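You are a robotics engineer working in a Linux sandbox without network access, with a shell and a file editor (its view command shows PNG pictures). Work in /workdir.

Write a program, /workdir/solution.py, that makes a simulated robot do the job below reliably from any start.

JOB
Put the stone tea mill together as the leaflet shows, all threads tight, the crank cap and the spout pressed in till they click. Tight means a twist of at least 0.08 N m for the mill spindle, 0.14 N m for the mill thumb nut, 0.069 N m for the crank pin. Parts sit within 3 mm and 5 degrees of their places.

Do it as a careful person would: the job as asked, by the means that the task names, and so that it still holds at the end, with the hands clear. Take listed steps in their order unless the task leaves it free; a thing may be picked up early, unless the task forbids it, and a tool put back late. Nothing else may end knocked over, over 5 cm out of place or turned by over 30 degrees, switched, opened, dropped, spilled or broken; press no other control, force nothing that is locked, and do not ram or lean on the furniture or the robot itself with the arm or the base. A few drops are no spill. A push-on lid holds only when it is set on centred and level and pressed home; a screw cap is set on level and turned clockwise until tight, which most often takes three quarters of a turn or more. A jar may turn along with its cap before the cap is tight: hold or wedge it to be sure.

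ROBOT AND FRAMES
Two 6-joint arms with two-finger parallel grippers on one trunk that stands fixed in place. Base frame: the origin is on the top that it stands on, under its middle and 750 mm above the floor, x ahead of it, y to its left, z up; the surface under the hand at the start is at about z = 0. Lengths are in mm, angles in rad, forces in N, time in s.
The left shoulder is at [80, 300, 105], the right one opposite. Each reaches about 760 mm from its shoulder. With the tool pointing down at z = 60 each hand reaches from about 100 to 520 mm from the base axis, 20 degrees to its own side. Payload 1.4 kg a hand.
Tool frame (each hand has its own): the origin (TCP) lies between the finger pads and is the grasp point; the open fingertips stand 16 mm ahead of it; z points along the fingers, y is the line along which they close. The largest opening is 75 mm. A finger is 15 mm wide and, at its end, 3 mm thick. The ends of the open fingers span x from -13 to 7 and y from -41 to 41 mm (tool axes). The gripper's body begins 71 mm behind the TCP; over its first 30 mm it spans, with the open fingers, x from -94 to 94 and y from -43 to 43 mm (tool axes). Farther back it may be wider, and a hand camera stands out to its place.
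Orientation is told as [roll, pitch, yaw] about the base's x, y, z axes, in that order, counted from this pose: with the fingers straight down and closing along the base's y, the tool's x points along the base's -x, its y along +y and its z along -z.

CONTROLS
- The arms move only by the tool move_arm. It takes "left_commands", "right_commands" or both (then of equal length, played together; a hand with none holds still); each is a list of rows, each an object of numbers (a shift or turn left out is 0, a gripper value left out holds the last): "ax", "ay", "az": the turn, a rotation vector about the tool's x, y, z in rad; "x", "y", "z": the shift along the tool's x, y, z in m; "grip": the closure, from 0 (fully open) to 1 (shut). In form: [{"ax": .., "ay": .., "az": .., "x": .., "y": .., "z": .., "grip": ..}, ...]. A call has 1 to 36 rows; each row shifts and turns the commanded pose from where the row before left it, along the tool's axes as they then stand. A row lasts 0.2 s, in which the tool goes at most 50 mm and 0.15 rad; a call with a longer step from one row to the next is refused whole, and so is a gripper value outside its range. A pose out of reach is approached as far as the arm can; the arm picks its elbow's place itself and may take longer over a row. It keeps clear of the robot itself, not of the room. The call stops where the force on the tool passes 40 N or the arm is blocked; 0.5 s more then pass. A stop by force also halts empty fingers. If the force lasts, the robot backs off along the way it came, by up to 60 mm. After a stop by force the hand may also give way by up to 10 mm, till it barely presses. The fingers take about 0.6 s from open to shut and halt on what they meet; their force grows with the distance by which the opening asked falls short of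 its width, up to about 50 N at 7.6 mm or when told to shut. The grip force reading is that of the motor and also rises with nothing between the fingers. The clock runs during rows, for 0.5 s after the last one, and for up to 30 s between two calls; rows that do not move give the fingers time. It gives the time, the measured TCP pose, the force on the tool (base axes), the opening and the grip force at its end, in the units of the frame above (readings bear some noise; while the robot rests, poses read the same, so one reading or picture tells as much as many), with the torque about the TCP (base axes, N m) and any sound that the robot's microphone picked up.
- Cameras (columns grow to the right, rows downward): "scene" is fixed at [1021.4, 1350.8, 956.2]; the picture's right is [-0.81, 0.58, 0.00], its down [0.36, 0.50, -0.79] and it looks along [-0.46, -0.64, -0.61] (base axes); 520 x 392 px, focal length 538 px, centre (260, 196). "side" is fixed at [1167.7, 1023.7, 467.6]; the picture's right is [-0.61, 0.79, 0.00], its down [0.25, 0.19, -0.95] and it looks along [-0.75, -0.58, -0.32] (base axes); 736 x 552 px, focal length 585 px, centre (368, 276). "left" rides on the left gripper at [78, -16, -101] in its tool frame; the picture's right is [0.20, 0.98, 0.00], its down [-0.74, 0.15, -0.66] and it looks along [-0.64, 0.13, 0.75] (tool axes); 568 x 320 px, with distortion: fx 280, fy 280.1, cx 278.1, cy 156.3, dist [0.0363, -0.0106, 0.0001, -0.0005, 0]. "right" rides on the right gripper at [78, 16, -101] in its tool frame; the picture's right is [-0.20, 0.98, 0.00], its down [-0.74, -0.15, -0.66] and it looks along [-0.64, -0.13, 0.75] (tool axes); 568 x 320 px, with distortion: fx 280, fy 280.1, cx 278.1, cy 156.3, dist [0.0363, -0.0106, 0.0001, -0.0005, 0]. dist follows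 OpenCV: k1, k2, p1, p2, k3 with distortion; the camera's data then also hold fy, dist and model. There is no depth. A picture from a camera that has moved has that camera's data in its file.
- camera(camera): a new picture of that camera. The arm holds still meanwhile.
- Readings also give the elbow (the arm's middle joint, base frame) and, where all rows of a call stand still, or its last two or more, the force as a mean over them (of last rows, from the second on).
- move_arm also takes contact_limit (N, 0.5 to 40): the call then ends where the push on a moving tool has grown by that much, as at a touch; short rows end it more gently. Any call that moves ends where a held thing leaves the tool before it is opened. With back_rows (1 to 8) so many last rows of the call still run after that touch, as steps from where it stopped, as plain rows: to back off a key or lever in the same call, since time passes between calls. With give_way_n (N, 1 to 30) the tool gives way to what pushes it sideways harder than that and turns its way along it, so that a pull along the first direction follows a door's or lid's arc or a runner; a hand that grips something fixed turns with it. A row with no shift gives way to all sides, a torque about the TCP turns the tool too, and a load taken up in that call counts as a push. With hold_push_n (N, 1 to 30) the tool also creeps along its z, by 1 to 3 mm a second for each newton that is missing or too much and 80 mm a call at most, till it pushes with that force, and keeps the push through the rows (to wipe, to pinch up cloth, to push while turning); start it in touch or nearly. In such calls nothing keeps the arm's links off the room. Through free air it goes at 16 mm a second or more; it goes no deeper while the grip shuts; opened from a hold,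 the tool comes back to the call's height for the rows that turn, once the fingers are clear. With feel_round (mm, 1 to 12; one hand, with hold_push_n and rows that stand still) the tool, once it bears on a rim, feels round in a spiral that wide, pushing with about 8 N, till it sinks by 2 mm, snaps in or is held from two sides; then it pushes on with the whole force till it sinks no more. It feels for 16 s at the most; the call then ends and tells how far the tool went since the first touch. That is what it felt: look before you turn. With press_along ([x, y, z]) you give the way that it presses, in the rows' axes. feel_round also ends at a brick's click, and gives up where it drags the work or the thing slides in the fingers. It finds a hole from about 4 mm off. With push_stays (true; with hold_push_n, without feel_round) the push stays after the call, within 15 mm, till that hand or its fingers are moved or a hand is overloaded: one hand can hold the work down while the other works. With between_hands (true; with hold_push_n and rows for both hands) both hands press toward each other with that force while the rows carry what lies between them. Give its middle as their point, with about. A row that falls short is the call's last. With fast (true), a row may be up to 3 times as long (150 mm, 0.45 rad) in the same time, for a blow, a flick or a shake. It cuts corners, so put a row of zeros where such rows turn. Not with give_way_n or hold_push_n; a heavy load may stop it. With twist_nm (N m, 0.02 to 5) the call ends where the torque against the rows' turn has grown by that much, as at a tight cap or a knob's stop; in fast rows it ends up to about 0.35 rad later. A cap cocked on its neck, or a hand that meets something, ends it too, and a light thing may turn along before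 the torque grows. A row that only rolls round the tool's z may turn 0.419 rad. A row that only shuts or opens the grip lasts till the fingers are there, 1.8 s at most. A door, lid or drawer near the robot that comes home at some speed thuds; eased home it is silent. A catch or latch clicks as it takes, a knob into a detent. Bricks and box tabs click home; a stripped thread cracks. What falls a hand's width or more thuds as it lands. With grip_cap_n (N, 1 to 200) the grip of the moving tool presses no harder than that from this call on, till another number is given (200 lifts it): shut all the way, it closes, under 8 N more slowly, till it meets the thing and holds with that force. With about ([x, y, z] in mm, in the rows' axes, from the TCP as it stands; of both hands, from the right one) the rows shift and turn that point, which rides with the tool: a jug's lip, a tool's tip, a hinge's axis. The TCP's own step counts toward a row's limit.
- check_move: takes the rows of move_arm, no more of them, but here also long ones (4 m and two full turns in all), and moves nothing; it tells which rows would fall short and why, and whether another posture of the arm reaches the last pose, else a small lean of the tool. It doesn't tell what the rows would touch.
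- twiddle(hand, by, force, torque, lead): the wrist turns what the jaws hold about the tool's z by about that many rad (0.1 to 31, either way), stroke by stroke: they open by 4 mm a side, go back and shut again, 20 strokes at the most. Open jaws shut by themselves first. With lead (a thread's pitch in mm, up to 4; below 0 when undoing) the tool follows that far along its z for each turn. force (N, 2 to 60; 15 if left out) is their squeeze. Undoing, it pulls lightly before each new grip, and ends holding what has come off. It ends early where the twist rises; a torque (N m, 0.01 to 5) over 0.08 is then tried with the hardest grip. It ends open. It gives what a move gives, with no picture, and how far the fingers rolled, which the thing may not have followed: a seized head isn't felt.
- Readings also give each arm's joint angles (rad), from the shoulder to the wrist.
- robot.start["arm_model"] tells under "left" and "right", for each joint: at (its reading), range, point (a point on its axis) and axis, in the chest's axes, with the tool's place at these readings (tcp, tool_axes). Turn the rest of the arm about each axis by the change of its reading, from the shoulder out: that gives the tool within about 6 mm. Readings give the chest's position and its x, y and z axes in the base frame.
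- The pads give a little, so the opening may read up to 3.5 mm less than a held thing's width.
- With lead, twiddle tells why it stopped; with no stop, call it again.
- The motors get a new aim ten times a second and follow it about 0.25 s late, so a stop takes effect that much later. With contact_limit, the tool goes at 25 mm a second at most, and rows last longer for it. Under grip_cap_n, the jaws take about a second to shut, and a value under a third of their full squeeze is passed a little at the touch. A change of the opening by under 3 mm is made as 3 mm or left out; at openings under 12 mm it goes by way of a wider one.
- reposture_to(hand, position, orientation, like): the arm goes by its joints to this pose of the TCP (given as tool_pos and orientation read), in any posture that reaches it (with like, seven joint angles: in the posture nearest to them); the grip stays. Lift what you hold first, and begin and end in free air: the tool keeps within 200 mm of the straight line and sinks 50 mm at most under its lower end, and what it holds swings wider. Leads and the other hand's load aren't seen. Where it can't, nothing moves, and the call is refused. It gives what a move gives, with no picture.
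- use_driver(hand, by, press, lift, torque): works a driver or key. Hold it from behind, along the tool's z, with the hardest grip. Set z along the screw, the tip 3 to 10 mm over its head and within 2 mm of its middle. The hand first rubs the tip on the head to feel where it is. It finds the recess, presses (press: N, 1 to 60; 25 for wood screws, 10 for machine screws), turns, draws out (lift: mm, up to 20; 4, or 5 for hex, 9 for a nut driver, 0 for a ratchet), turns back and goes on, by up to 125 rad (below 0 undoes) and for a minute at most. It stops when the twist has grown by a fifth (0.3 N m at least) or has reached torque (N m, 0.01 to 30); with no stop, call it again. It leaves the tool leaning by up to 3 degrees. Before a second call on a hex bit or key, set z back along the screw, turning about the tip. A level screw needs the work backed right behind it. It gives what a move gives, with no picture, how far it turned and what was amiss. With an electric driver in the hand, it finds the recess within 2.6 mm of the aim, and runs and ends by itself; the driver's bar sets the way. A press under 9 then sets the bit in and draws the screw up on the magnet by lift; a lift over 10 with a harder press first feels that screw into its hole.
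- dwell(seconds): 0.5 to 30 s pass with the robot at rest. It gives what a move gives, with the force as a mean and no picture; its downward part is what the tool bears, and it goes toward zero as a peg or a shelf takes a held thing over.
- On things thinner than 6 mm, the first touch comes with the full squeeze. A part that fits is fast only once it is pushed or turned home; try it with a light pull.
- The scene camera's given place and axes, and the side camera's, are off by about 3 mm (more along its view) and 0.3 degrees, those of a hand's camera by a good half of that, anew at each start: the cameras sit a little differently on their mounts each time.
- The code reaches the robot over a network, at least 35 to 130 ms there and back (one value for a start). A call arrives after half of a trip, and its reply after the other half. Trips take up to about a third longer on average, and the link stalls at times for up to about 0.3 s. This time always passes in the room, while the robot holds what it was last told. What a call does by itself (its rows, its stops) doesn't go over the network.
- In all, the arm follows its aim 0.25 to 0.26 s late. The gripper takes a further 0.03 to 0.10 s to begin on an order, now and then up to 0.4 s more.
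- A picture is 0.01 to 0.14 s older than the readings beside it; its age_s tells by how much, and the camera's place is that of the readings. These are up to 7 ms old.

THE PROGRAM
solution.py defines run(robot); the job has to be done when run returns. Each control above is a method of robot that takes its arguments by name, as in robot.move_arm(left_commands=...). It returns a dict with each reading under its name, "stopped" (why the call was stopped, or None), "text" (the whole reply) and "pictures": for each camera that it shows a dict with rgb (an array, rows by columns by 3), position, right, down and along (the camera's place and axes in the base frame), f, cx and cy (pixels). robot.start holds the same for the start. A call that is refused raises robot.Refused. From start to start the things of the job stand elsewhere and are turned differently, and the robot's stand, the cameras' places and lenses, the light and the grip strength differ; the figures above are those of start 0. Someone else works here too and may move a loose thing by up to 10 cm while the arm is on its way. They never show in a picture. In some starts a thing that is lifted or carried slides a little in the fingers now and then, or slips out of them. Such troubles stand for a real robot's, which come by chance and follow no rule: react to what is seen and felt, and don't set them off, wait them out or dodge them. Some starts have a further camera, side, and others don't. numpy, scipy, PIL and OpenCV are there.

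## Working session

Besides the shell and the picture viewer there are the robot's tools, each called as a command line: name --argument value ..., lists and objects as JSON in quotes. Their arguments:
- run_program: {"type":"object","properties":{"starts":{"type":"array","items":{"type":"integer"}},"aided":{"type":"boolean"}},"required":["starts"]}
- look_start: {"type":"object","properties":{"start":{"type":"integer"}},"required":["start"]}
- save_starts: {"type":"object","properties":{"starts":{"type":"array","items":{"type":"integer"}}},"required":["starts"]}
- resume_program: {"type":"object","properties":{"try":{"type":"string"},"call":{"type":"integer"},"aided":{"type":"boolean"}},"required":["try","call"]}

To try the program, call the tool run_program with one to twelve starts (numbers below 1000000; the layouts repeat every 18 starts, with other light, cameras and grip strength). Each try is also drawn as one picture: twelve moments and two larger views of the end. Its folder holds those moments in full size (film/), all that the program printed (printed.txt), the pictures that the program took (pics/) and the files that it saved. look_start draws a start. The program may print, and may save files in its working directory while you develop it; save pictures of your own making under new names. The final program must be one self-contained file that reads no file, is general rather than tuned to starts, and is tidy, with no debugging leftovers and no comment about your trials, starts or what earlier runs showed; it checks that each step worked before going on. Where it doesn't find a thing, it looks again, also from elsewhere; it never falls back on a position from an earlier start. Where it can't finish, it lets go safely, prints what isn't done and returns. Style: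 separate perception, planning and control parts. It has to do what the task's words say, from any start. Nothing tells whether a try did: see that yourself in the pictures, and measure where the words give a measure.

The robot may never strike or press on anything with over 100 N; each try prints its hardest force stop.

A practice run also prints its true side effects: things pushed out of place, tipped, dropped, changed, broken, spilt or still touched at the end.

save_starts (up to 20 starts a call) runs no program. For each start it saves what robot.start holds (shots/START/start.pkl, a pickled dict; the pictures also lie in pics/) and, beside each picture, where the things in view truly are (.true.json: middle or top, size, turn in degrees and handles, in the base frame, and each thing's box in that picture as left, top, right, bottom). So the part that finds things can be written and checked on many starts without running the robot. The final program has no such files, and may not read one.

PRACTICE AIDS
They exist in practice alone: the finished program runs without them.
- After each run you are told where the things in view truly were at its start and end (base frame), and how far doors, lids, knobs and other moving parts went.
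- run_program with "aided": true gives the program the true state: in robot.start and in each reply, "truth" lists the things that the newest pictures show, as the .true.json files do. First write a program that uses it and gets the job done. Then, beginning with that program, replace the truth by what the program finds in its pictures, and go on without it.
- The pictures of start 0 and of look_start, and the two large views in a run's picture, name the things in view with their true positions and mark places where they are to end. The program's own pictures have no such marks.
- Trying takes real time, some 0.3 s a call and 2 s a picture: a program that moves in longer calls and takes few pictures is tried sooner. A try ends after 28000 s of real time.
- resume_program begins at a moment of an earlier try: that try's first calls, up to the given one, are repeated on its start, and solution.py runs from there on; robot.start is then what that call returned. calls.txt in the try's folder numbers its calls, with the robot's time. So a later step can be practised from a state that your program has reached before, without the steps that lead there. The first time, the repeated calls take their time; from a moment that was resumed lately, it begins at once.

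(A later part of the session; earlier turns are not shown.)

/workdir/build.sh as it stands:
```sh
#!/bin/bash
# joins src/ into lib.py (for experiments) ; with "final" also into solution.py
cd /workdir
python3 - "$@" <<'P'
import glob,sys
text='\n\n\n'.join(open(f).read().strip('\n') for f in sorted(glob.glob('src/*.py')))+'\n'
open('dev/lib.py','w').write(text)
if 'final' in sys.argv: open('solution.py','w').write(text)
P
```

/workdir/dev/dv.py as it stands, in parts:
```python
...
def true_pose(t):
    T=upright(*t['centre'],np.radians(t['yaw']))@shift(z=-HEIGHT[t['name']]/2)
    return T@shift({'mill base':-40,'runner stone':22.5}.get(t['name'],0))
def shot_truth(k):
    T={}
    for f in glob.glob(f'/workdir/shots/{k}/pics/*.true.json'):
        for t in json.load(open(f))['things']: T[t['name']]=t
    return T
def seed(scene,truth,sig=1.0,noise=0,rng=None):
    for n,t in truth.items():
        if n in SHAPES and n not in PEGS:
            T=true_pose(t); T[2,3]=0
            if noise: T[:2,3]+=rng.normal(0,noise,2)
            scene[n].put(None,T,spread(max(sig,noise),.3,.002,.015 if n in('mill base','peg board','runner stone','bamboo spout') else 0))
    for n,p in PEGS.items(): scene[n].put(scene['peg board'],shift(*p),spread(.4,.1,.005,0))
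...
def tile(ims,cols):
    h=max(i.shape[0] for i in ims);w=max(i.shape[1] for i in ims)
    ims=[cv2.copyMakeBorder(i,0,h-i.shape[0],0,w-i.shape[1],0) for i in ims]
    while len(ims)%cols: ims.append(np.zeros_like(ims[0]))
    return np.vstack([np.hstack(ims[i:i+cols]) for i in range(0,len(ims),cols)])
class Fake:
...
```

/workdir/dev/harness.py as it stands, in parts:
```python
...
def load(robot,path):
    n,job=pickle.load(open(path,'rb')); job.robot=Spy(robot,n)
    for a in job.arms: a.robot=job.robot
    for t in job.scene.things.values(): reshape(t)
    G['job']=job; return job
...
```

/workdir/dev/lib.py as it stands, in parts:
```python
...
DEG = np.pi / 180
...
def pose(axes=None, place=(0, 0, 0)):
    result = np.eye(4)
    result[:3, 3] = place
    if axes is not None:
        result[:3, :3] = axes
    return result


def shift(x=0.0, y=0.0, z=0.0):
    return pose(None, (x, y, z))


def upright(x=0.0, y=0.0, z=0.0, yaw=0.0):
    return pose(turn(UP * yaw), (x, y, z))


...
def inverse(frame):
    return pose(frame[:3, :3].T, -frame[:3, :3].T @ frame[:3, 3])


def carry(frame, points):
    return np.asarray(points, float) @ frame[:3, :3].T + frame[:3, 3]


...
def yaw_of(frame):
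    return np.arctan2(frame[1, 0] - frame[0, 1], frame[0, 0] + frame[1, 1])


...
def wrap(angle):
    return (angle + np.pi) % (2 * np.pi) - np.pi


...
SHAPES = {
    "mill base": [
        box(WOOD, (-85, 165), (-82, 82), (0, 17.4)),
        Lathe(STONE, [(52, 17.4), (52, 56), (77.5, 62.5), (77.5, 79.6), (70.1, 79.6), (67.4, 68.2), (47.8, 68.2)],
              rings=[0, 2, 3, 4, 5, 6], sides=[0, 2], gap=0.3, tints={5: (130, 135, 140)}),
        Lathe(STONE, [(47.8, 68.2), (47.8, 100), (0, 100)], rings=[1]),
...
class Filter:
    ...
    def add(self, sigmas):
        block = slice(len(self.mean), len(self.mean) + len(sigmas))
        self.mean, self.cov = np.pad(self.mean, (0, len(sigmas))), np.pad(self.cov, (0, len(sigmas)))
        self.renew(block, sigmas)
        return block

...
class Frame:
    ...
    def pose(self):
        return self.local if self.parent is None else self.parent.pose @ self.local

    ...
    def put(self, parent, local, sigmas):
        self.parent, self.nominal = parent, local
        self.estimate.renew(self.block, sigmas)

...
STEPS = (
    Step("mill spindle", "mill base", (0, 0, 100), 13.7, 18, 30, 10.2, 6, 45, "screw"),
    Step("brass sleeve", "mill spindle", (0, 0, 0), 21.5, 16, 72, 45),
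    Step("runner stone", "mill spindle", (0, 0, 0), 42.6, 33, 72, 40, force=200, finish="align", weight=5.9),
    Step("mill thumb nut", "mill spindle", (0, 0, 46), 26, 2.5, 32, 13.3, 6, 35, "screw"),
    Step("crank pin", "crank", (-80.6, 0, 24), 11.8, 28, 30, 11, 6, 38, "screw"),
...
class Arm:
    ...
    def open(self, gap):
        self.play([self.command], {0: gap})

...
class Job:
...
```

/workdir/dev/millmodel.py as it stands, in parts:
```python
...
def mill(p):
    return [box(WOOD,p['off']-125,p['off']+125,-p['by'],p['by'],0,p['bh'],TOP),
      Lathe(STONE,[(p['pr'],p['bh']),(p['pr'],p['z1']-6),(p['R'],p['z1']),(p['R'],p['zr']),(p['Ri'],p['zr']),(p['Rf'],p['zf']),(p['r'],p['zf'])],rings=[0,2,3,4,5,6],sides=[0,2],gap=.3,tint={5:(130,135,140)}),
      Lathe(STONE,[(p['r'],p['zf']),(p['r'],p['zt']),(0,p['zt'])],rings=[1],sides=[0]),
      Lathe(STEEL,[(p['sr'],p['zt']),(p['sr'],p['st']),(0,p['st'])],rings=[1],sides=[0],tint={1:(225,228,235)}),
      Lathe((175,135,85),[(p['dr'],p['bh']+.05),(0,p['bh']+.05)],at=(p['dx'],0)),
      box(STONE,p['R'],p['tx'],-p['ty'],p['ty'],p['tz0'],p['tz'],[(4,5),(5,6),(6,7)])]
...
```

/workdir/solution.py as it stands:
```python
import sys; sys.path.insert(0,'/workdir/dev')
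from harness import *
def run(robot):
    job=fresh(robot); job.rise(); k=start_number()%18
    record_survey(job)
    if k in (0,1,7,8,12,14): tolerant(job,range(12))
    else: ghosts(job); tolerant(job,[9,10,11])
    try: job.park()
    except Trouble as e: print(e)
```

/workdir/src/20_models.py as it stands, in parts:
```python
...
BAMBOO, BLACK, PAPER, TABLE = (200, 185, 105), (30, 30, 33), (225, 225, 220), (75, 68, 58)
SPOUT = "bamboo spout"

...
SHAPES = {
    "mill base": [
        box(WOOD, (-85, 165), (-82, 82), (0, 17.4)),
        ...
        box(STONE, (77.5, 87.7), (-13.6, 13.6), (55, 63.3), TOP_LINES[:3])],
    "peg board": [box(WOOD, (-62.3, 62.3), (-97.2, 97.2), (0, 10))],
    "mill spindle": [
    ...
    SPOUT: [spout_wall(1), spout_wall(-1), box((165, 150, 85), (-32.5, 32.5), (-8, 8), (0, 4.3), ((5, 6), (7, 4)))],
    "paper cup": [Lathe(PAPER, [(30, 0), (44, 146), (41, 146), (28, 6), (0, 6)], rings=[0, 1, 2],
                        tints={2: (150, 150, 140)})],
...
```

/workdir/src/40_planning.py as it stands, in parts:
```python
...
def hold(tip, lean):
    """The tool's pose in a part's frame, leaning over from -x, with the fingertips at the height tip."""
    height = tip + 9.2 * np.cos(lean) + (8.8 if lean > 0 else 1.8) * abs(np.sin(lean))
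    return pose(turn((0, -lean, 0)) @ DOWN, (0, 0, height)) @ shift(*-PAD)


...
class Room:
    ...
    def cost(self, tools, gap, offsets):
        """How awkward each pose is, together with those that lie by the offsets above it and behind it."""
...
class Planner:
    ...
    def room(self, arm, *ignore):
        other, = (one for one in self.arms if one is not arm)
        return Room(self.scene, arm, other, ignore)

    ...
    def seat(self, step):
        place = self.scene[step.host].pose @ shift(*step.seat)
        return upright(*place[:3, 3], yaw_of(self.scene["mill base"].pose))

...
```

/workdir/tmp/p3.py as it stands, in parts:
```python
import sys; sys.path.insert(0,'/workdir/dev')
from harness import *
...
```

View /workdir/tmp/leaf.png

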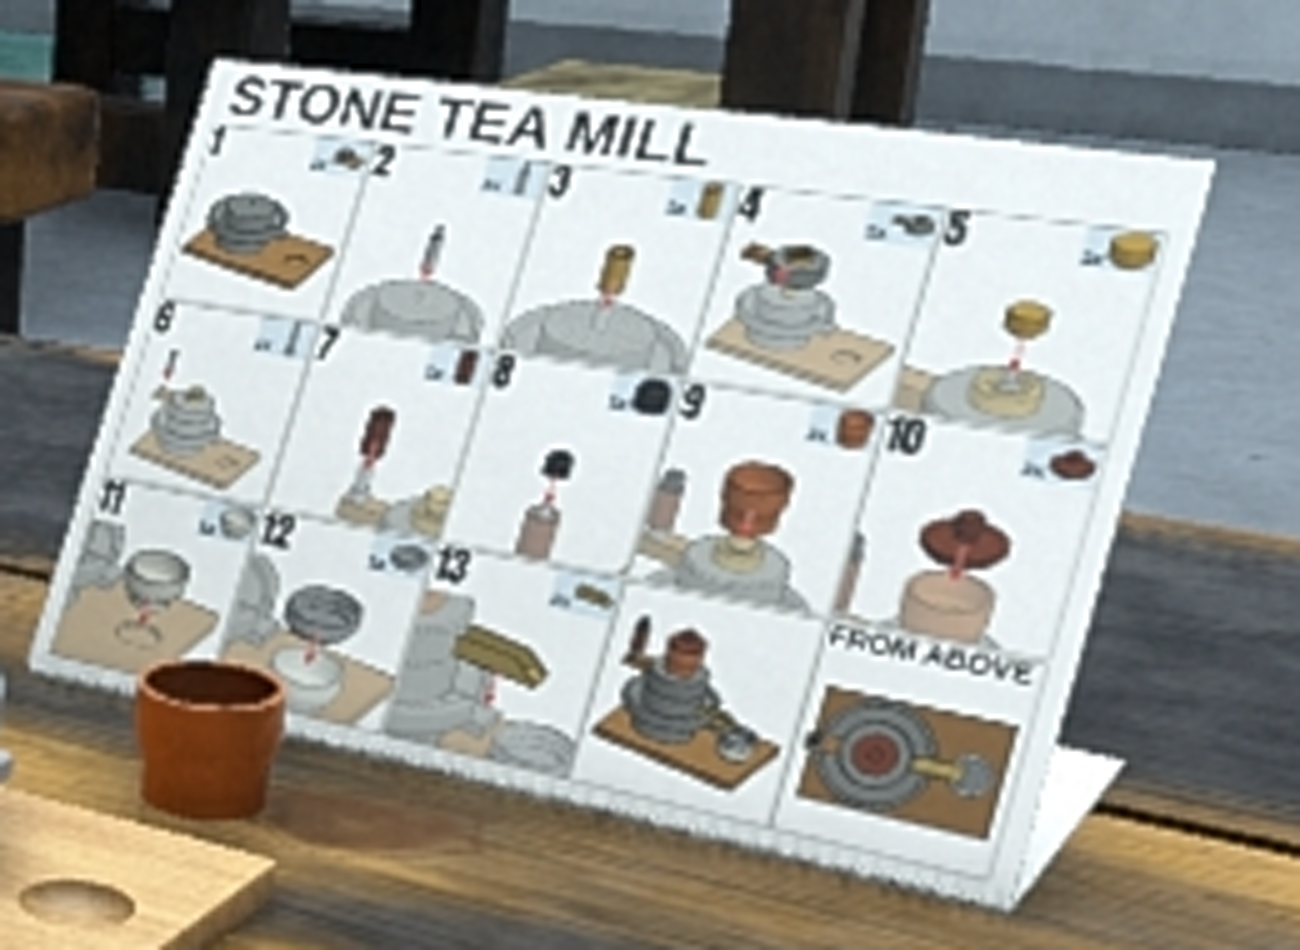

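View /workdir/tmp/scenes0.png

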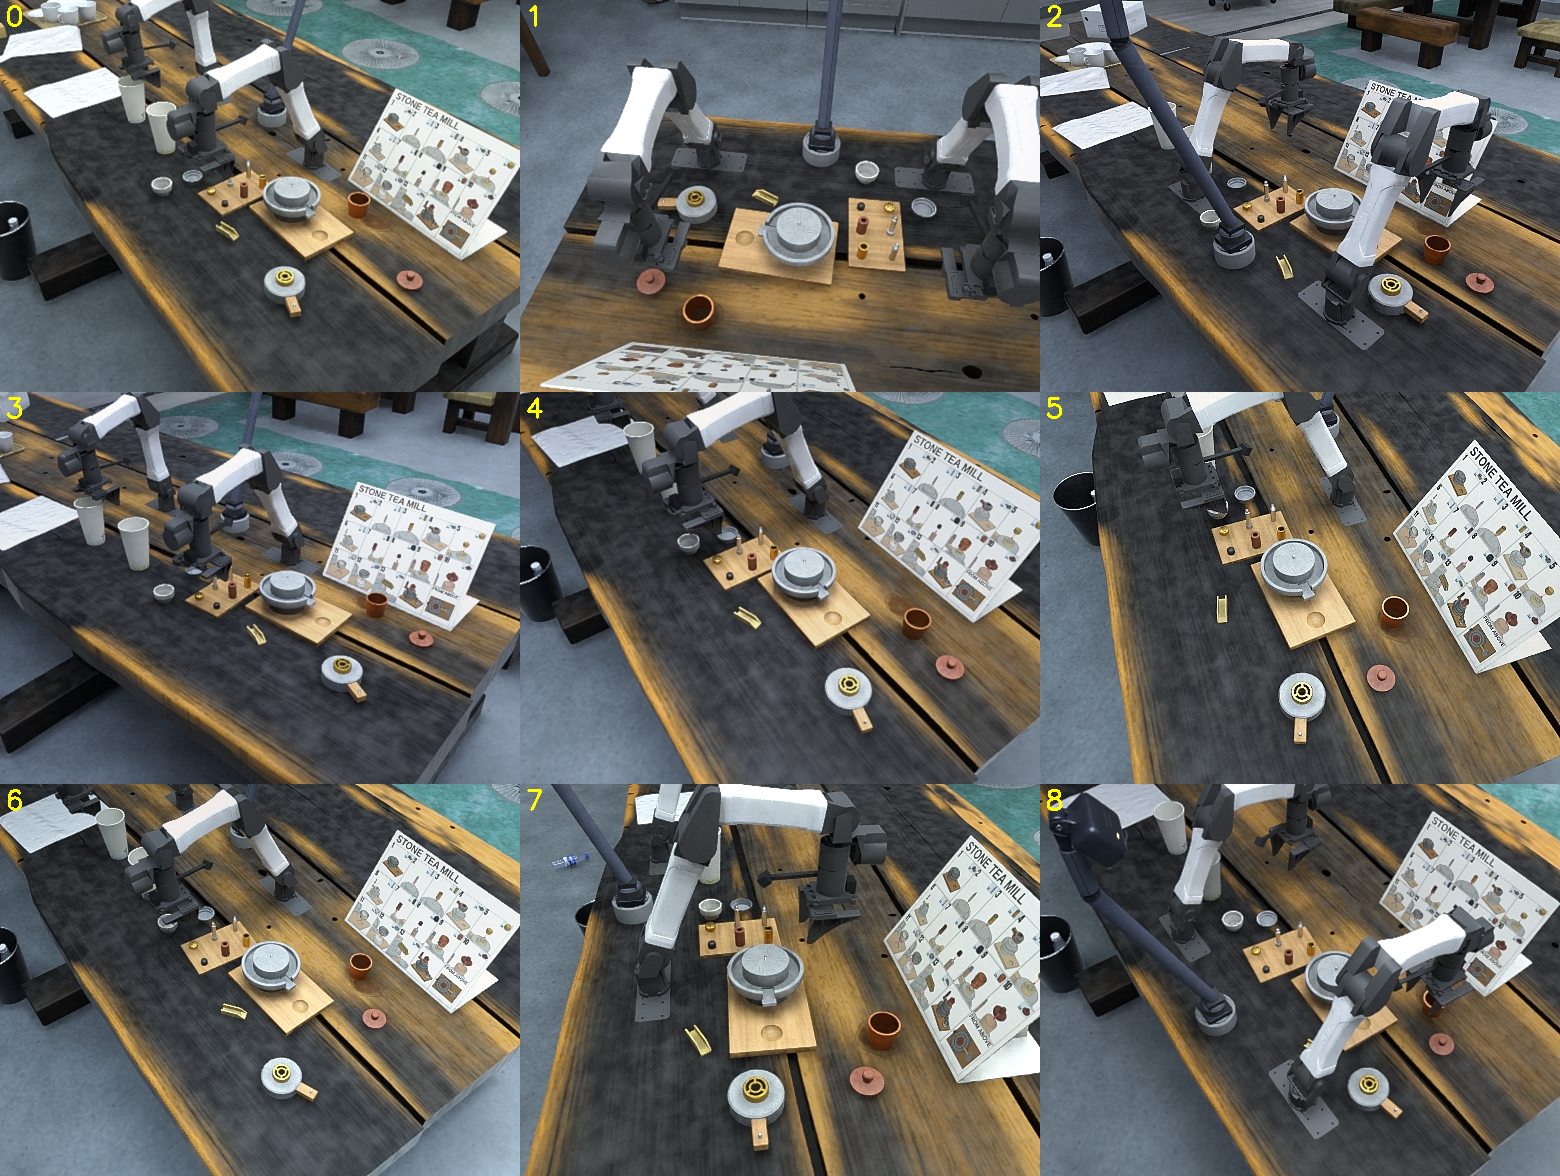

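```bash
cd /workdir && ./build.sh && cat > tmp/p6.py <<'E'
import sys; sys.path.insert(0,'/workdir/dev')
from harness import *
job=Job(Fake(4)); seed(job.scene,shot_truth(4))
sc=job.scene; P=job.planner
for st in STEPS[:-1]:
    th=sc[st.name]; host=sc[st.host]; th.put(host,inverse(host.pose)@P.seat(st),np.zeros(6))
for n in ('peg board','paper cup'): sc[n].nominal=None
st=STEPS[-1]; th=sc[st.name]; a=job.arms[0]
ways=list(itertools.product((17,22,27),(0,np.pi),np.arange(-51,52,3)))
holds=np.array([upright(x,yaw=y)@hold(1.5,l*DEG) for x,y,l in ways])
print('rows r_spout, cols off-radial'); offs=list(range(0,131,10)); print('     '+''.join('%11d'%o for o in offs))
for r in range(240,461,20):
    line='%4d '%r
    for o in offs:
        S=upright(60,300,0,50*DEG)@upright(r,0,0,o*DEG)
        job.mill.put(None,S@shift(-81.3),np.zeros(6)); room=P.room(a,th)
        c=room.cost(job.mill.pose@shift(81.3,0,63.3)@holds,32,((0,0),(8,0),(24,0)))
        i=c.argmin()
        line+='%11s'%('%.1f x%d%s%d'%(c[i],ways[i][0],'sS'[ways[i][1]>0],ways[i][2]) if np.isfinite(c[i]) else '-')
    print(line)
for k in range(18):
    M=true_pose(shot_truth(k)['mill base']); p=carry(M,(81.3,0,0))[:2]; b=np.array([60,300*np.sign(p[1])]); v=p-b
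    pb=inverse(M)@true_pose(shot_truth(k)['peg board']); sp=inverse(M)@true_pose(shot_truth(k)['bamboo spout'])
    print(k,M[:2,3].round(),'yaw %.0f r %.0f off %.0f'%(yaw_of(M)/DEG,np.hypot(*v),wrap(yaw_of(M)-np.arctan2(v[1],v[0]))/DEG),'peg',pb[:2,3].round(),'%.0f'%(yaw_of(pb)/DEG),'spout',sp[:2,3].round(),'%.0f'%(yaw_of(sp)/DEG))
E
OMP_NUM_THREADS=1 python3 tmp/p6.py
```

```text
rows r_spout, cols off-radial
               0         10         20         30         40         50         60         70         80         90        100        110        120        130
 240           -          -0.7 x27s-120.6 x27s-120.5 x27s-120.5 x27s-120.4 x27s-150.4 x27s-150.4 x27s-150.4 x27s-210.4 x22s-360.4 x27s-39 0.4 x27S18 0.3 x22S21
 260           -          -1.1 x27s-120.8 x27s-120.7 x27s-120.5 x27s-120.5 x27s-150.4 x27s-150.4 x27s-150.4 x27s-210.4 x22s-360.4 x27s-39 0.4 x27S18 0.3 x22S21
 280           -          -          -1.7 x27s-121.0 x27s-120.7 x27s-120.5 x27s-120.5 x27s-150.4 x27s-150.4 x27s-210.4 x22s-390.4 x27s-39 0.4 x27S18 0.3 x22S21
 300           -          -          -          -2.4 x22s-121.0 x27s-120.6 x27s-120.5 x27s-150.4 x27s-150.4 x27s-210.4 x22s-390.4 x27s-39 0.4 x22S21 0.3 x22S21
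 320           -          -          -          -          -2.5 x22s-120.9 x27s-120.6 x27s-120.5 x27s-150.5 x27s-180.4 x22s-390.5 x27s-39 0.4 x22S21 0.3 x22S21
 340           -          -          -          -          -          -2.1 x27s-120.8 x27s-120.5 x27s-150.5 x27s-150.4 x22s-39 0.5 x27S18 0.4 x22S21 0.3 x22S21
 360           -          -          -          -          -          -          -1.4 x27s-120.7 x27s-120.5 x27s-150.5 x22s-39 0.5 x22S21 0.4 x22S21 0.3 x17S51
 380           -          -          -          -          -          -          - 2.3 x27S121.0 x27s-120.6 x27s-150.5 x22s-36 0.5 x22S21 0.4 x22S21 0.3 x17S51
 400           -          -          -          -          -          -          -          - 2.2 x27S120.8 x27s-150.5 x22s-36 0.5 x22S21 0.4 x22S21 0.3 x17S51
 420           -          -          -          -          -          -          -          -          -1.4 x17s-150.6 x17s-33 0.5 x17S33 0.4 x17S51 0.3 x17S51
 440           -          -          -          -          -          -          -          -          -          -0.7 x17s-33 0.5 x17S36 0.4 x17S51 0.3 x17S51
 460           -          -          -          -          -          -          -          -          -          -1.1 x17s-33 0.5 x17S51 0.4 x17S51 0.3 x17S51
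0 [277. 460.] yaw 89 r 326 off 41 peg [-172.  -67.] 4 spout [ -36. -185.] 14
1 [317. -33.] yaw -93 r 314 off -129 peg [-174.  -75.] 4 spout [ 103. -134.] -22
2 [256. -91.] yaw -89 r 235 off -122 peg [-180.  -57.] -4 spout [  28. -199.] -23
3 [278. 455.] yaw 89 r 323 off 42 peg [-182.  -69.] 3 spout [  18. -151.] -20
4 [277. 536.] yaw 89 r 385 off 34 peg [-166.  -70.] 0 spout [   8. -167.] 21
5 [284. 528.] yaw 94 r 378 off 39 peg [-176.  -42.] -4 spout [   5. -187.] -18
6 [305. 553.] yaw 92 r 413 off 38 peg [-184.  -38.] -8 spout [  25. -144.] 34
7 [ 301. -363.] yaw -93 r 277 off -62 peg [-206.  -50.] 3 spout [ 120. -143.] 29
8 [ 297. -102.] yaw -92 r 262 off -118 peg [-177.  -49.] -6 spout [ 125. -136.] 25
9 [309. 534.] yaw 91 r 401 off 39 peg [-179.  -26.] -1 spout [  14. -137.] 25
10 [312. -93.] yaw -89 r 283 off -115 peg [-185.  -64.] 2 spout [ 123. -156.] 25
11 [ 303. -357.] yaw -89 r 281 off -60 peg [-203.  -49.] 1 spout [  76. -121.] 1
12 [ 315. -155.] yaw -89 r 265 off -103 peg [-180.  -70.] 4 spout [   7. -147.] -32
13 [ 255. -103.] yaw -89 r 228 off -119 peg [-173.  -56.] 2 spout [  71. -156.] 9
14 [289. 468.] yaw 86 r 342 off 39 peg [-202.  -73.] 0 spout [  60. -177.] 31
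15 [311. -85.] yaw -94 r 279 off -123 peg [-176.  -61.] 4 spout [ 132. -142.] 32
16 [301. -62.] yaw -88 r 290 off -121 peg [-192.  -50.] -4 spout [ -15. -164.] -24
17 [298. -64.] yaw -90 r 284 off -123 peg [-166.  -49.] 0 spout [ -14. -195.] 36
```

```bash
cd /workdir && ls -lt tmp/*.py | head -12; cat tmp/f1.py; ls dev
```

```text
-rw-r--r-- 1 agent agent  1513 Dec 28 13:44 tmp/p6.py
-rw-r--r-- 1 agent agent  1464 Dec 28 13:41 tmp/p3.py
-rw-r--r-- 1 agent agent  1161 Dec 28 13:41 tmp/e1.py
-rw-r--r-- 1 agent agent  1028 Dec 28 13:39 tmp/q3.py
-rw-r--r-- 1 agent agent   662 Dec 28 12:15 tmp/q1.py
-rw-r--r-- 1 agent agent   760 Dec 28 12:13 tmp/q2.py
-rw-r--r-- 1 agent agent   339 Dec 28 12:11 tmp/m2.py
-rw-r--r-- 1 agent agent   322 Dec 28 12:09 tmp/m1.py
-rw-r--r-- 1 agent agent  1857 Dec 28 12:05 tmp/p1.py
-rw-r--r-- 1 agent agent 10879 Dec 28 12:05 tmp/e3.py
-rw-r--r-- 1 agent agent   452 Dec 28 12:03 tmp/z5.py
-rw-r--r-- 1 agent agent   611 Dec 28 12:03 tmp/z4.py
import sys; sys.path.insert(0,'dev')
from geo2 import *
import geo2
V=[]
for k in range(18):
    s=pickle.load(open(f'shots/{k}/start.pkl','rb'))
    for h in('left','right'):
        v=View(s['pictures'][h]); v.gap=s[h+'_finger_gap']; v.T0=mount(h); v.Tc=v.T0.copy(); v.name=f'{k}{h}'; V.append(v)
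for f in __import__('glob').glob('runs/005*/fing*.pkl'):
    v=load(f); del v.fing
    if v.gap<20: continue
    v.T0=mount(v.hand); v.Tc=v.T0.copy(); V.append(v)
Z=[16,12,-2,-12,-30,-52]
P=dict(z0=16)
for i,(a,b,t) in enumerate([(-5,6,2.5),(-9,6.5,3.5),(-20,7,6),(-29,7.5,8),(-47,8.5,15),(-88,10,26)]): P.update({f'a{i}':a,f'b{i}':b,f't{i}':t})
def make(p,v):
    z=[p['z0']]+Z[1:]; out=[]
    for s in(1,-1):
        sec=lambda i:[(p[f'a{i}'],s*v.gap/2,z[i]),(p[f'b{i}'],s*v.gap/2,z[i]),(p[f'b{i}'],s*(v.gap/2+p[f't{i}']),z[i]),(p[f'a{i}'],s*(v.gap/2+1),z[i])]
        for i in range(5): out.append(Hull(BLACK,sec(i)+sec(i+1),[(0,4),(2,6)]*(i<4)+[(2,6)]*(i==4)+[(1,2),(0,1)]*(i==0)))
    return [(out,np.eye(4))]
geo2.TABLE=(120,110,100)
free=['t0','t1','t2','t3','t4','t5','a0','a1','a2','a3','a4','z0','b0','b1','b2','b3','b4','b5']
bundle(V,make,P,[],[(10,4),(8,3)],step=2,camsig=(1.5,.003))
bundle(V,make,P,free,[(8,3),(6,2),(5,1.5),(4,1),(3,.7),(2,.5),(2,.5)],step=2,camsig=(1.8,.003),damp=5)
D=np.array([np.r_[(v.Tc-v.T0)[:3,3],v.fit[1]] for v in V[:36]]); print(D.mean(0),D.std(0))
cv2.imwrite('tmp/a.png',tile([show(v,make(P,v),2,2)[150:] for v in (V[0],V[3],V[10],V[-1])],1)[:,:1136])
__pycache__
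dv.py
ed.py
ex.py
geo.py
geo2.py
harness.py
kin.py
lg.sh
lib.py
millmodel.py
mock.py
multi.py
partmodel.py
refine.py
sheet.py
xp.py
```

```bash
cd /workdir && cat > tmp/sv.py <<'E'
import sys; sys.path.insert(0,'/workdir/dev')
from dv import *
st,rec,truth=pickle.load(open(f'/workdir/runs/013_start{sys.argv[1]}/survey.pkl','rb'))
ims=[]
for i,(side,rep,p) in enumerate(rec):
    im=p['rgb'][:,:,::-1].copy(); im=cv2.resize(im,(568,320)) if side=='scene' else im
    cv2.putText(im,f'{i} {side}',(4,16),0,.5,(0,255,255),1); ims.append(im)
cv2.imwrite('tmp/a.png',tile(ims,3))
print(list(st['pictures']), list(truth))
E
python3 tmp/sv.py 24
```

```text
['scene', 'right', 'left', 'side'] ['mill base', 'brass sleeve', 'runner stone', 'crank grip', 'copper hopper', 'hopper lid', 'powder bowl', 'powder sieve', 'mill spindle', 'mill thumb nut', 'crank pin', 'crank cap', 'bamboo spout', 'paper cup', 'peg board', 'leaflet']
```

View /workdir/tmp/a.png

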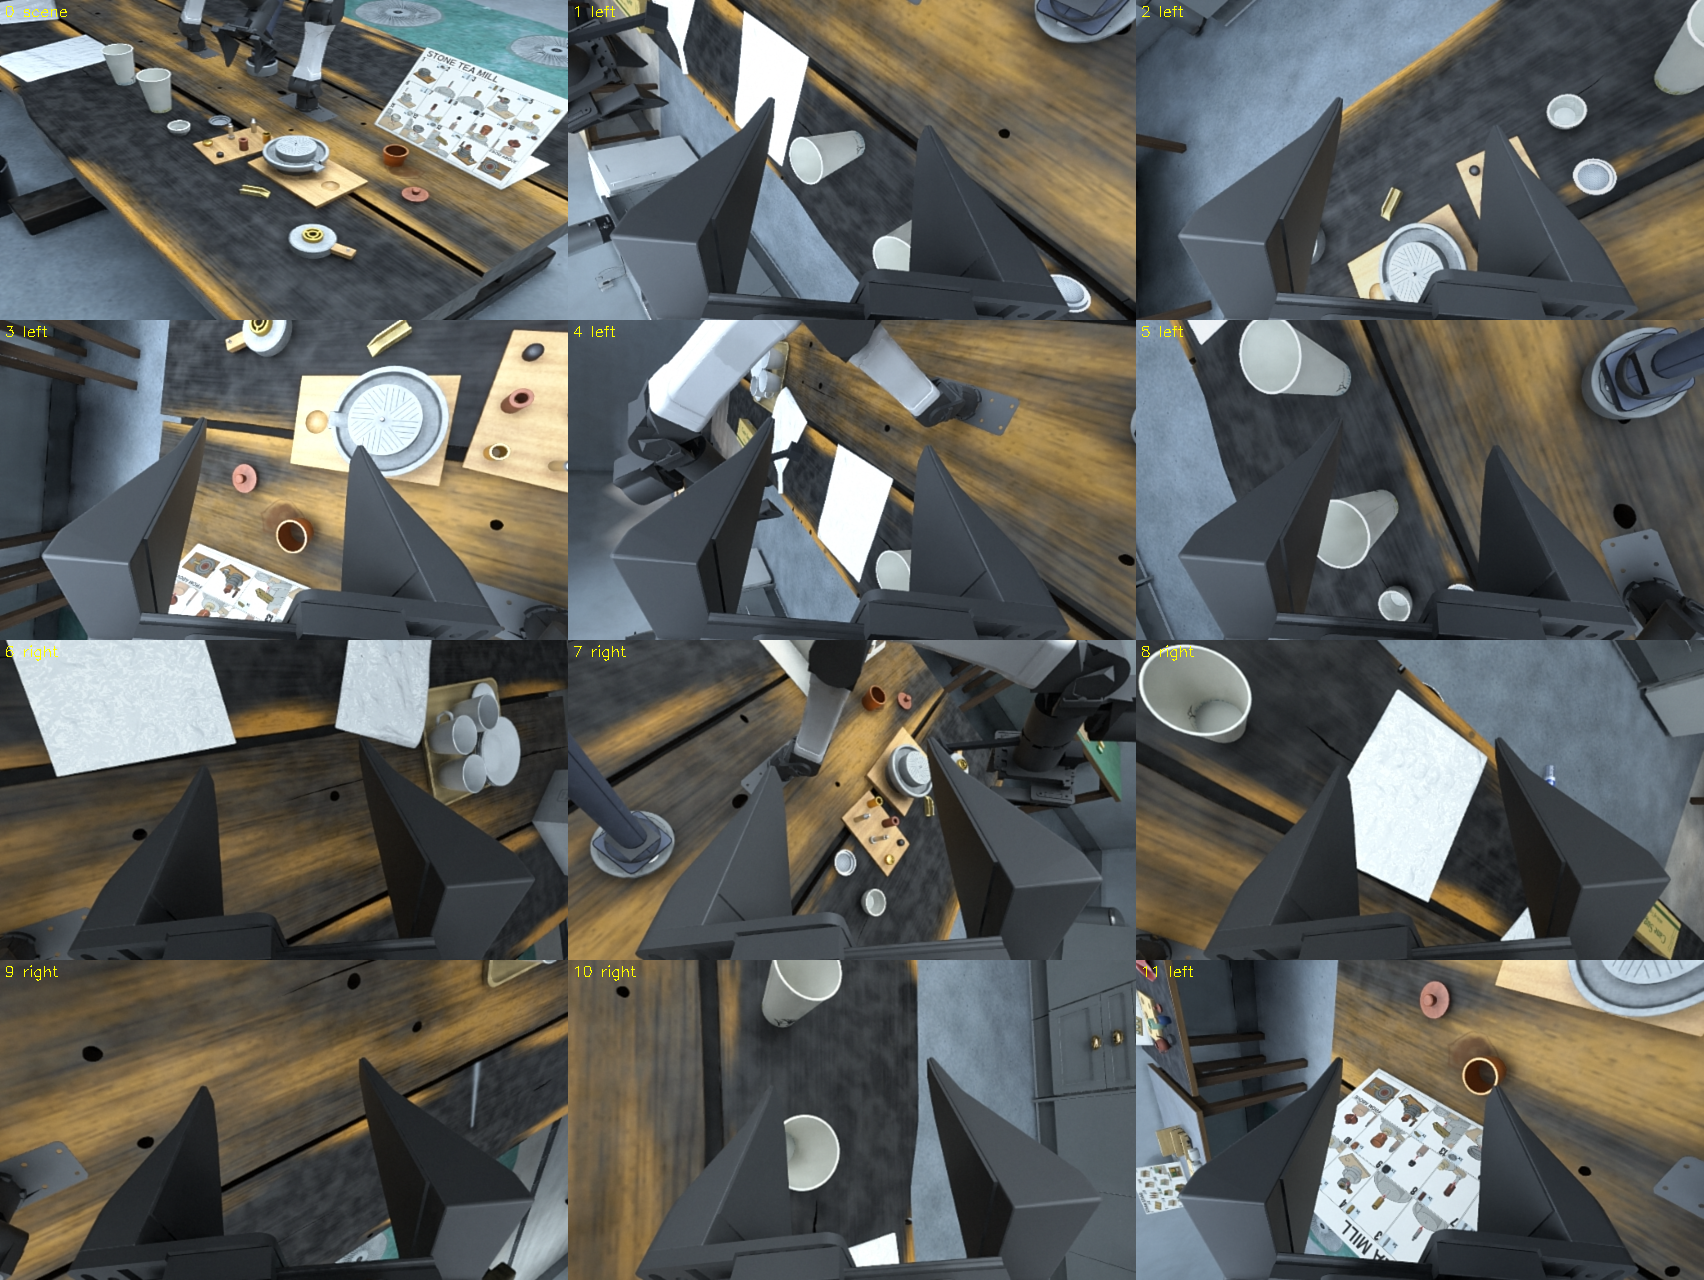

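```bash
cd /workdir && cat > tmp/t4.py <<'E'
import sys; sys.path.insert(0,'/workdir/dev')
from dv import *
for k in range(18):
    M=true_pose(shot_truth(k)['mill base']); seen=set(); line=''
    for f in glob.glob(f'/workdir/shots/{k}/pics/*.true.json'):
        for t in json.load(open(f))['things']:
            key=(t['name'],tuple(t['centre']))
            if (t['name'] not in SHAPES or 'cup' in t['name']) and key not in seen:
                seen.add(key); line+=' | %s %s %s y%.0f'%(t['name'],t['centre'],t['size'] if 'cup' not in t['name'] else '',t['yaw'])
    print(k,M[:2,3].round(),line)
for f in sorted(glob.glob('runs/013_*/survey.pkl')):
    t=pickle.load(open(f,'rb'))[2]; print(f,t.get('leaflet'),[n for n in t if n not in SHAPES])
E
python3 tmp/t4.py; grep -h ^DONE runs/013_start{18,19,25,26,32}/log.txt | sed -E 's/\| truth.*//; s/call [0-9]+ t [0-9]+//' | sort | cut -c1-110
```

```text
0 [277. 460.]  | paper cup [388.0, -293.0, 73.0]  y101 | paper cup [397.0, -53.0, 73.0]  y102
1 [317. -33.]  | paper cup [203.0, 453.0, 73.0]  y-78 | leaflet [665.0, -126.0, 133.0] [420.0, 193.0, 265.0] y-89
2 [256. -91.]  | paper cup [153.0, 403.0, 73.0]  y-78 | leaflet [578.0, -85.0, 133.0] [420.0, 193.0, 265.0] y-90
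3 [278. 455.]  | paper cup [391.0, -293.0, 73.0]  y95 | paper cup [397.0, -53.0, 73.0]  y102
4 [277. 536.]  | paper cup [388.0, -192.0, 73.0]  y100 | paper cup [397.0, 47.0, 73.0]  y102
5 [284. 528.]  | paper cup [388.0, -192.0, 73.0]  y100 | paper cup [397.0, 47.0, 73.0]  y102
6 [305. 553.]  | paper cup [388.0, -192.0, 73.0]  y100 | paper cup [397.0, 47.0, 73.0]  y102
7 [ 301. -363.]  | paper cup [212.0, 392.0, 73.0]  y-80 | paper cup [203.0, 153.0, 73.0]  y-78
8 [ 297. -102.]  | paper cup [203.0, 403.0, 73.0]  y-78 | leaflet [703.0, -127.0, 133.0] [420.0, 193.0, 265.0] y-88
9 [309. 534.]  | paper cup [388.0, -192.0, 73.0]  y100 | paper cup [397.0, 47.0, 73.0]  y102
10 [312. -93.]  | paper cup [203.0, 403.0, 73.0]  y-78 | leaflet [666.0, -254.0, 133.0] [420.0, 193.0, 265.0] y-89
11 [ 303. -357.]  | paper cup [212.0, 392.0, 73.0]  y-80 | paper cup [203.0, 153.0, 73.0]  y-78
12 [ 315. -155.]  | paper cup [203.0, 353.0, 73.0]  y-78 | leaflet [693.0, -190.0, 133.0] [420.0, 193.0, 265.0] y-90
13 [ 255. -103.]  | leaflet [622.0, -192.0, 133.0] [420.0, 193.0, 265.0] y-90 | paper cup [153.0, 403.0, 73.0]  y-78
14 [289. 468.]  | paper cup [388.0, -292.0, 73.0]  y100 | paper cup [397.0, -53.0, 73.0]  y102
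15 [311. -85.]  | paper cup [203.0, 403.0, 73.0]  y-78 | leaflet [619.0, -142.0, 133.0] [420.0, 193.0, 265.0] y-89
16 [301. -62.]  | paper cup [203.0, 453.0, 73.0]  y-78 | leaflet [697.0, -141.0, 133.0] [420.0, 193.0, 265.0] y-92
17 [298. -64.]  | paper cup [203.0, 453.0, 73.0]  y-78 | leaflet [696.0, -140.0, 133.0] [420.0, 193.0, 265.0] y-90
runs/013_start18/survey.pkl {'name': 'leaflet', 'centre': [-59.0, 641.0, 133.0], 'size': [420.0, 193.0, 265.0], 'yaw': 89.0, 'tilt': 0, 'foot_top_z': [0.0, 265.0]} ['leaflet']
runs/013_start19/survey.pkl {'name': 'leaflet', 'centre': [665.0, -126.0, 133.0], 'size': [420.0, 193.0, 265.0], 'yaw': -89.0, 'tilt': 0, 'foot_top_z': [0.0, 265.0]} ['leaflet']
runs/013_start21/survey.pkl {'name': 'leaflet', 'centre': [-22.0, 643.0, 133.0], 'size': [420.0, 193.0, 265.0], 'yaw': 89.0, 'tilt': 0, 'foot_top_z': [0.0, 265.0]} ['leaflet']
runs/013_start22/survey.pkl {'name': 'leaflet', 'centre': [-96.0, 640.0, 133.0], 'size': [420.0, 193.0, 265.0], 'yaw': 90.0, 'tilt': 0, 'foot_top_z': [0.0, 265.0]} ['leaflet']
runs/013_start23/survey.pkl {'name': 'leaflet', 'centre': [-107.0, 679.0, 133.0], 'size': [420.0, 193.0, 265.0], 'yaw': 89.0, 'tilt': 0, 'foot_top_z': [0.0, 265.0]} ['leaflet']
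runs/013_start24/survey.pkl {'name': 'leaflet', 'centre': [-106.0, 712.0, 133.0], 'size': [420.0, 193.0, 265.0], 'yaw': 89.0, 'tilt': 0, 'foot_top_z': [0.0, 265.0]} ['leaflet']
runs/013_start25/survey.pkl {'name': 'leaflet', 'centre': [704.0, -436.0, 133.0], 'size': [420.0, 193.0, 265.0], 'yaw': -91.0, 'tilt': 0, 'foot_top_z': [0.0, 265.0]} ['leaflet']
runs/013_start26/survey.pkl {'name': 'leaflet', 'centre': [703.0, -127.0, 133.0], 'size': [420.0, 193.0, 265.0], 'yaw': -88.0, 'tilt': 0, 'foot_top_z': [0.0, 265.0]} ['leaflet']
runs/013_start27/survey.pkl {'name': 'leaflet', 'centre': [-96.0, 640.0, 133.0], 'size': [420.0, 193.0, 265.0], 'yaw': 90.0, 'tilt': 0, 'foot_top_z': [0.0, 265.0]} ['leaflet']
runs/013_start30/survey.pkl {'name': 'leaflet', 'centre': [693.0, -190.0, 133.0], 'size': [420.0, 193.0, 265.0], 'yaw': -90.0, 'tilt': 0, 'foot_top_z': [0.0, 265.0]} ['leaflet']
runs/013_start31/survey.pkl {'name': 'leaflet', 'centre': [622.0, -192.0, 133.0], 'size': [420.0, 193.0, 265.0], 'yaw': -90.0, 'tilt': 0, 'foot_top_z': [0.0, 265.0]} ['leaflet']
runs/013_start32/survey.pkl {'name': 'leaflet', 'centre': [42.0, 628.0, 133.0], 'size': [420.0, 193.0, 265.0], 'yaw': 94.0, 'tilt': 0, 'foot_top_z': [0.0, 265.0]} ['leaflet']
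DONE bamboo spout  in mill (81.5,0.4,65.3) tilt 0.3 yaw 1 misfit (1.1,2.0,0.1) 
DONE bamboo spout  in mill (82.1,0.6,65.3) tilt 0.4 yaw 1 misfit (0.7,2.0,0.6) 
DONE brass sleeve  in mill (-0.4,0.8,100.1) tilt 1.8 yaw -0 misfit (1.0,-0.0,1.8) 
DONE brass sleeve  in mill (-0.7,1.1,99.7) tilt 1.4 yaw 45 misfit (1.4,-0.4,1.3) 
DONE brass sleeve  in mill (0.1,1.1,99.8) tilt 1.3 yaw -31 misfit (1.2,-0.2,1.4) 
DONE brass sleeve  in mill (0.2,-0.5,100.0) tilt 1.7 yaw -0 misfit (0.7,-0.3,1.6) 
DONE brass sleeve  in mill (0.3,-0.2,100.2) tilt 2.0 yaw 30 misfit (0.4,-0.2,2.0) 
DONE copper hopper  in mill (0.3,-0.8,132.3) tilt 0.1 yaw -15 misfit (0.4,1.0,0.2) 
DONE copper hopper  in mill (0.3,0.7,131.9) tilt 0.1 yaw 14 misfit (0.4,0.7,0.1) 
DONE copper hopper  in mill (0.7,0.3,132.0) tilt 0.1 yaw -0 misfit (0.5,0.7,0.3) 
DONE copper hopper  in mill (0.7,0.3,132.0) tilt 0.1 yaw 30 misfit (0.4,0.7,0.0) 
DONE copper hopper  in mill (0.8,0.4,131.9) tilt 0.2 yaw 30 misfit (0.7,0.7,0.3) 
DONE crank cap  in mill (-77.7,8.4,183.5) tilt 1.4 yaw 30 misfit (2.2,0.8,1.4) 
DONE crank grip  in mill (-76.7,22.9,137.2) tilt 0.1 yaw -15 misfit (1.5,-1.8,0.2) 
DONE crank grip  in mill (-77.7,-17.4,139.4) tilt 3.2 yaw -45 misfit (3.7,0.5,3.1) 
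DONE crank grip  in mill (-78.4,9.0,138.4) tilt 1.2 yaw 16 misfit (1.6,-0.4,1.1) 
DONE crank grip  in mill (-81.2,5.7,137.9) tilt 1.3 yaw 30 misfit (1.6,-0.3,1.3) 
DONE crank grip  in mill (-82.4,-4.4,137.5) tilt 1.9 yaw 45 misfit (3.4,-0.9,1.8) 
DONE crank pin  in mill (-76.5,21.4,126.7) tilt 0.0 yaw -59 misfit (0.7,2.3,0.2) 
DONE crank pin  in mill (-78.6,-13.8,126.5) tilt 0.2 yaw 39 misfit (0.5,1.8,0.4) 
DONE crank pin  in mill (-79.2,10.6,126.7) tilt 0.2 yaw 36 misfit (0.7,2.2,0.2) 
DONE crank pin  in mill (-79.4,-5.9,126.1) tilt 0.6 yaw -25 misfit (0.6,1.8,0.7) 
DONE crank pin  in mill (-79.8,4.5,126.0) tilt 0.3 yaw -17 misfit (0.7,1.9,0.2) 
DONE hopper lid  in mill (0.1,0.7,175.1) tilt 0.1 yaw 45 misfit (0.7,0.1,0.0) 
DONE hopper lid  in mill (0.2,-0.6,175.6) tilt 0.2 yaw -30 misfit (0.2,0.2,0.2) 
DONE hopper lid  in mill (0.5,-0.1,175.0) tilt 0.2 yaw 30 misfit (0.8,0.1,0.1) 
DONE hopper lid  in mill (0.5,0.1,174.6) tilt 0.1 yaw -15 misfit (0.4,-0.2,0.1) 
DONE hopper lid  in mill (0.8,0.7,175.5) tilt 0.1 yaw -60 misfit (0.3,0.3,0.2) 
DONE mill spindle  in mill (-0.0,0.0,100.2) tilt 0.3 yaw 30 misfit (0.0,0.2,0.5) 
DONE mill spindle  in mill (-0.2,-0.1,99.6) tilt 0.8 yaw -15 misfit (0.2,-0.4,0.8) 
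DONE mill spindle  in mill (0.0,-0.0,100.0) tilt 0.4 yaw -15 misfit (0.0,0.0,0.4) 
DONE mill spindle  in mill (0.0,0.1,100.3) tilt 0.5 yaw 30 misfit (0.1,0.3,0.6) 
DONE mill spindle  in mill (0.1,-0.2,99.8) tilt 0.1 yaw -45 misfit (0.2,-0.2,0.1) 
DONE mill thumb nut  in mill (-0.3,0.4,146.2) tilt 0.8 yaw -45 misfit (0.7,0.1,0.7) 
DONE mill thumb nut  in mill (-0.5,0.3,146.2) tilt 1.0 yaw -30 misfit (0.1,0.6,1.0) 
DONE mill thumb nut  in mill (0.1,-0.3,146.7) tilt 0.9 yaw 30 misfit (0.3,0.4,0.9) 
DONE mill thumb nut  in mill (0.3,0.0,146.0) tilt 1.4 yaw -60 misfit (0.1,0.3,1.3) 
DONE mill thumb nut  in mill (0.4,-0.0,146.6) tilt 1.5 yaw 45 misfit (0.3,0.5,1.4) 
DONE powder bowl  in mill (123.7,0.6,13.0) tilt 0.2 yaw 135 misfit (0.7,1.0,0.3) 
DONE powder bowl  in mill (123.7,1.5,11.8) tilt 0.1 yaw 0 misfit (1.5,-0.2,0.1) 
DONE powder bowl  in mill (124.1,-0.7,13.0) tilt 0.2 yaw 150 misfit (0.7,1.0,0.4) 
DONE powder bowl  in mill (124.9,0.0,12.8) tilt 0.2 yaw -45 misfit (0.9,0.8,0.2) 
DONE powder bowl  in mill (124.9,0.7,12.8) tilt 0.3 yaw 180 misfit (1.1,0.8,0.5) 
DONE powder sieve  in mill (123.5,1.1,39.5) tilt 0.2 yaw 180 misfit (1.4,-0.3,0.3) 
DONE powder sieve  in mill (124.0,-0.7,39.7) tilt 0.1 yaw 165 misfit (0.1,-0.7,0.2) 
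DONE powder sieve  in mill (124.0,1.3,39.4) tilt 0.2 yaw 0 misfit (0.7,-0.3,0.2) 
DONE powder sieve  in mill (124.8,1.1,39.7) tilt 0.1 yaw 120 misfit (0.9,-0.4,0.3) 
DONE runner stone  in mill (-0.1,-0.5,100.0) tilt 0.5 yaw 2 misfit (0.6,-0.2,0.5) 
DONE runner stone  in mill (0.1,-0.0,100.2) tilt 0.5 yaw 1 misfit (0.3,-0.1,0.4) 
DONE runner stone  in mill (0.3,0.1,100.3) tilt 0.2 yaw -1 misfit (0.3,0.2,0.2) 
DONE runner stone  in mill (0.4,-0.4,100.1) tilt 0.5 yaw -1 misfit (0.3,0.4,0.4) 
DONE runner stone  in mill (0.6,0.3,100.2) tilt 0.4 yaw -1 misfit (0.7,0.5,0.3) 
```

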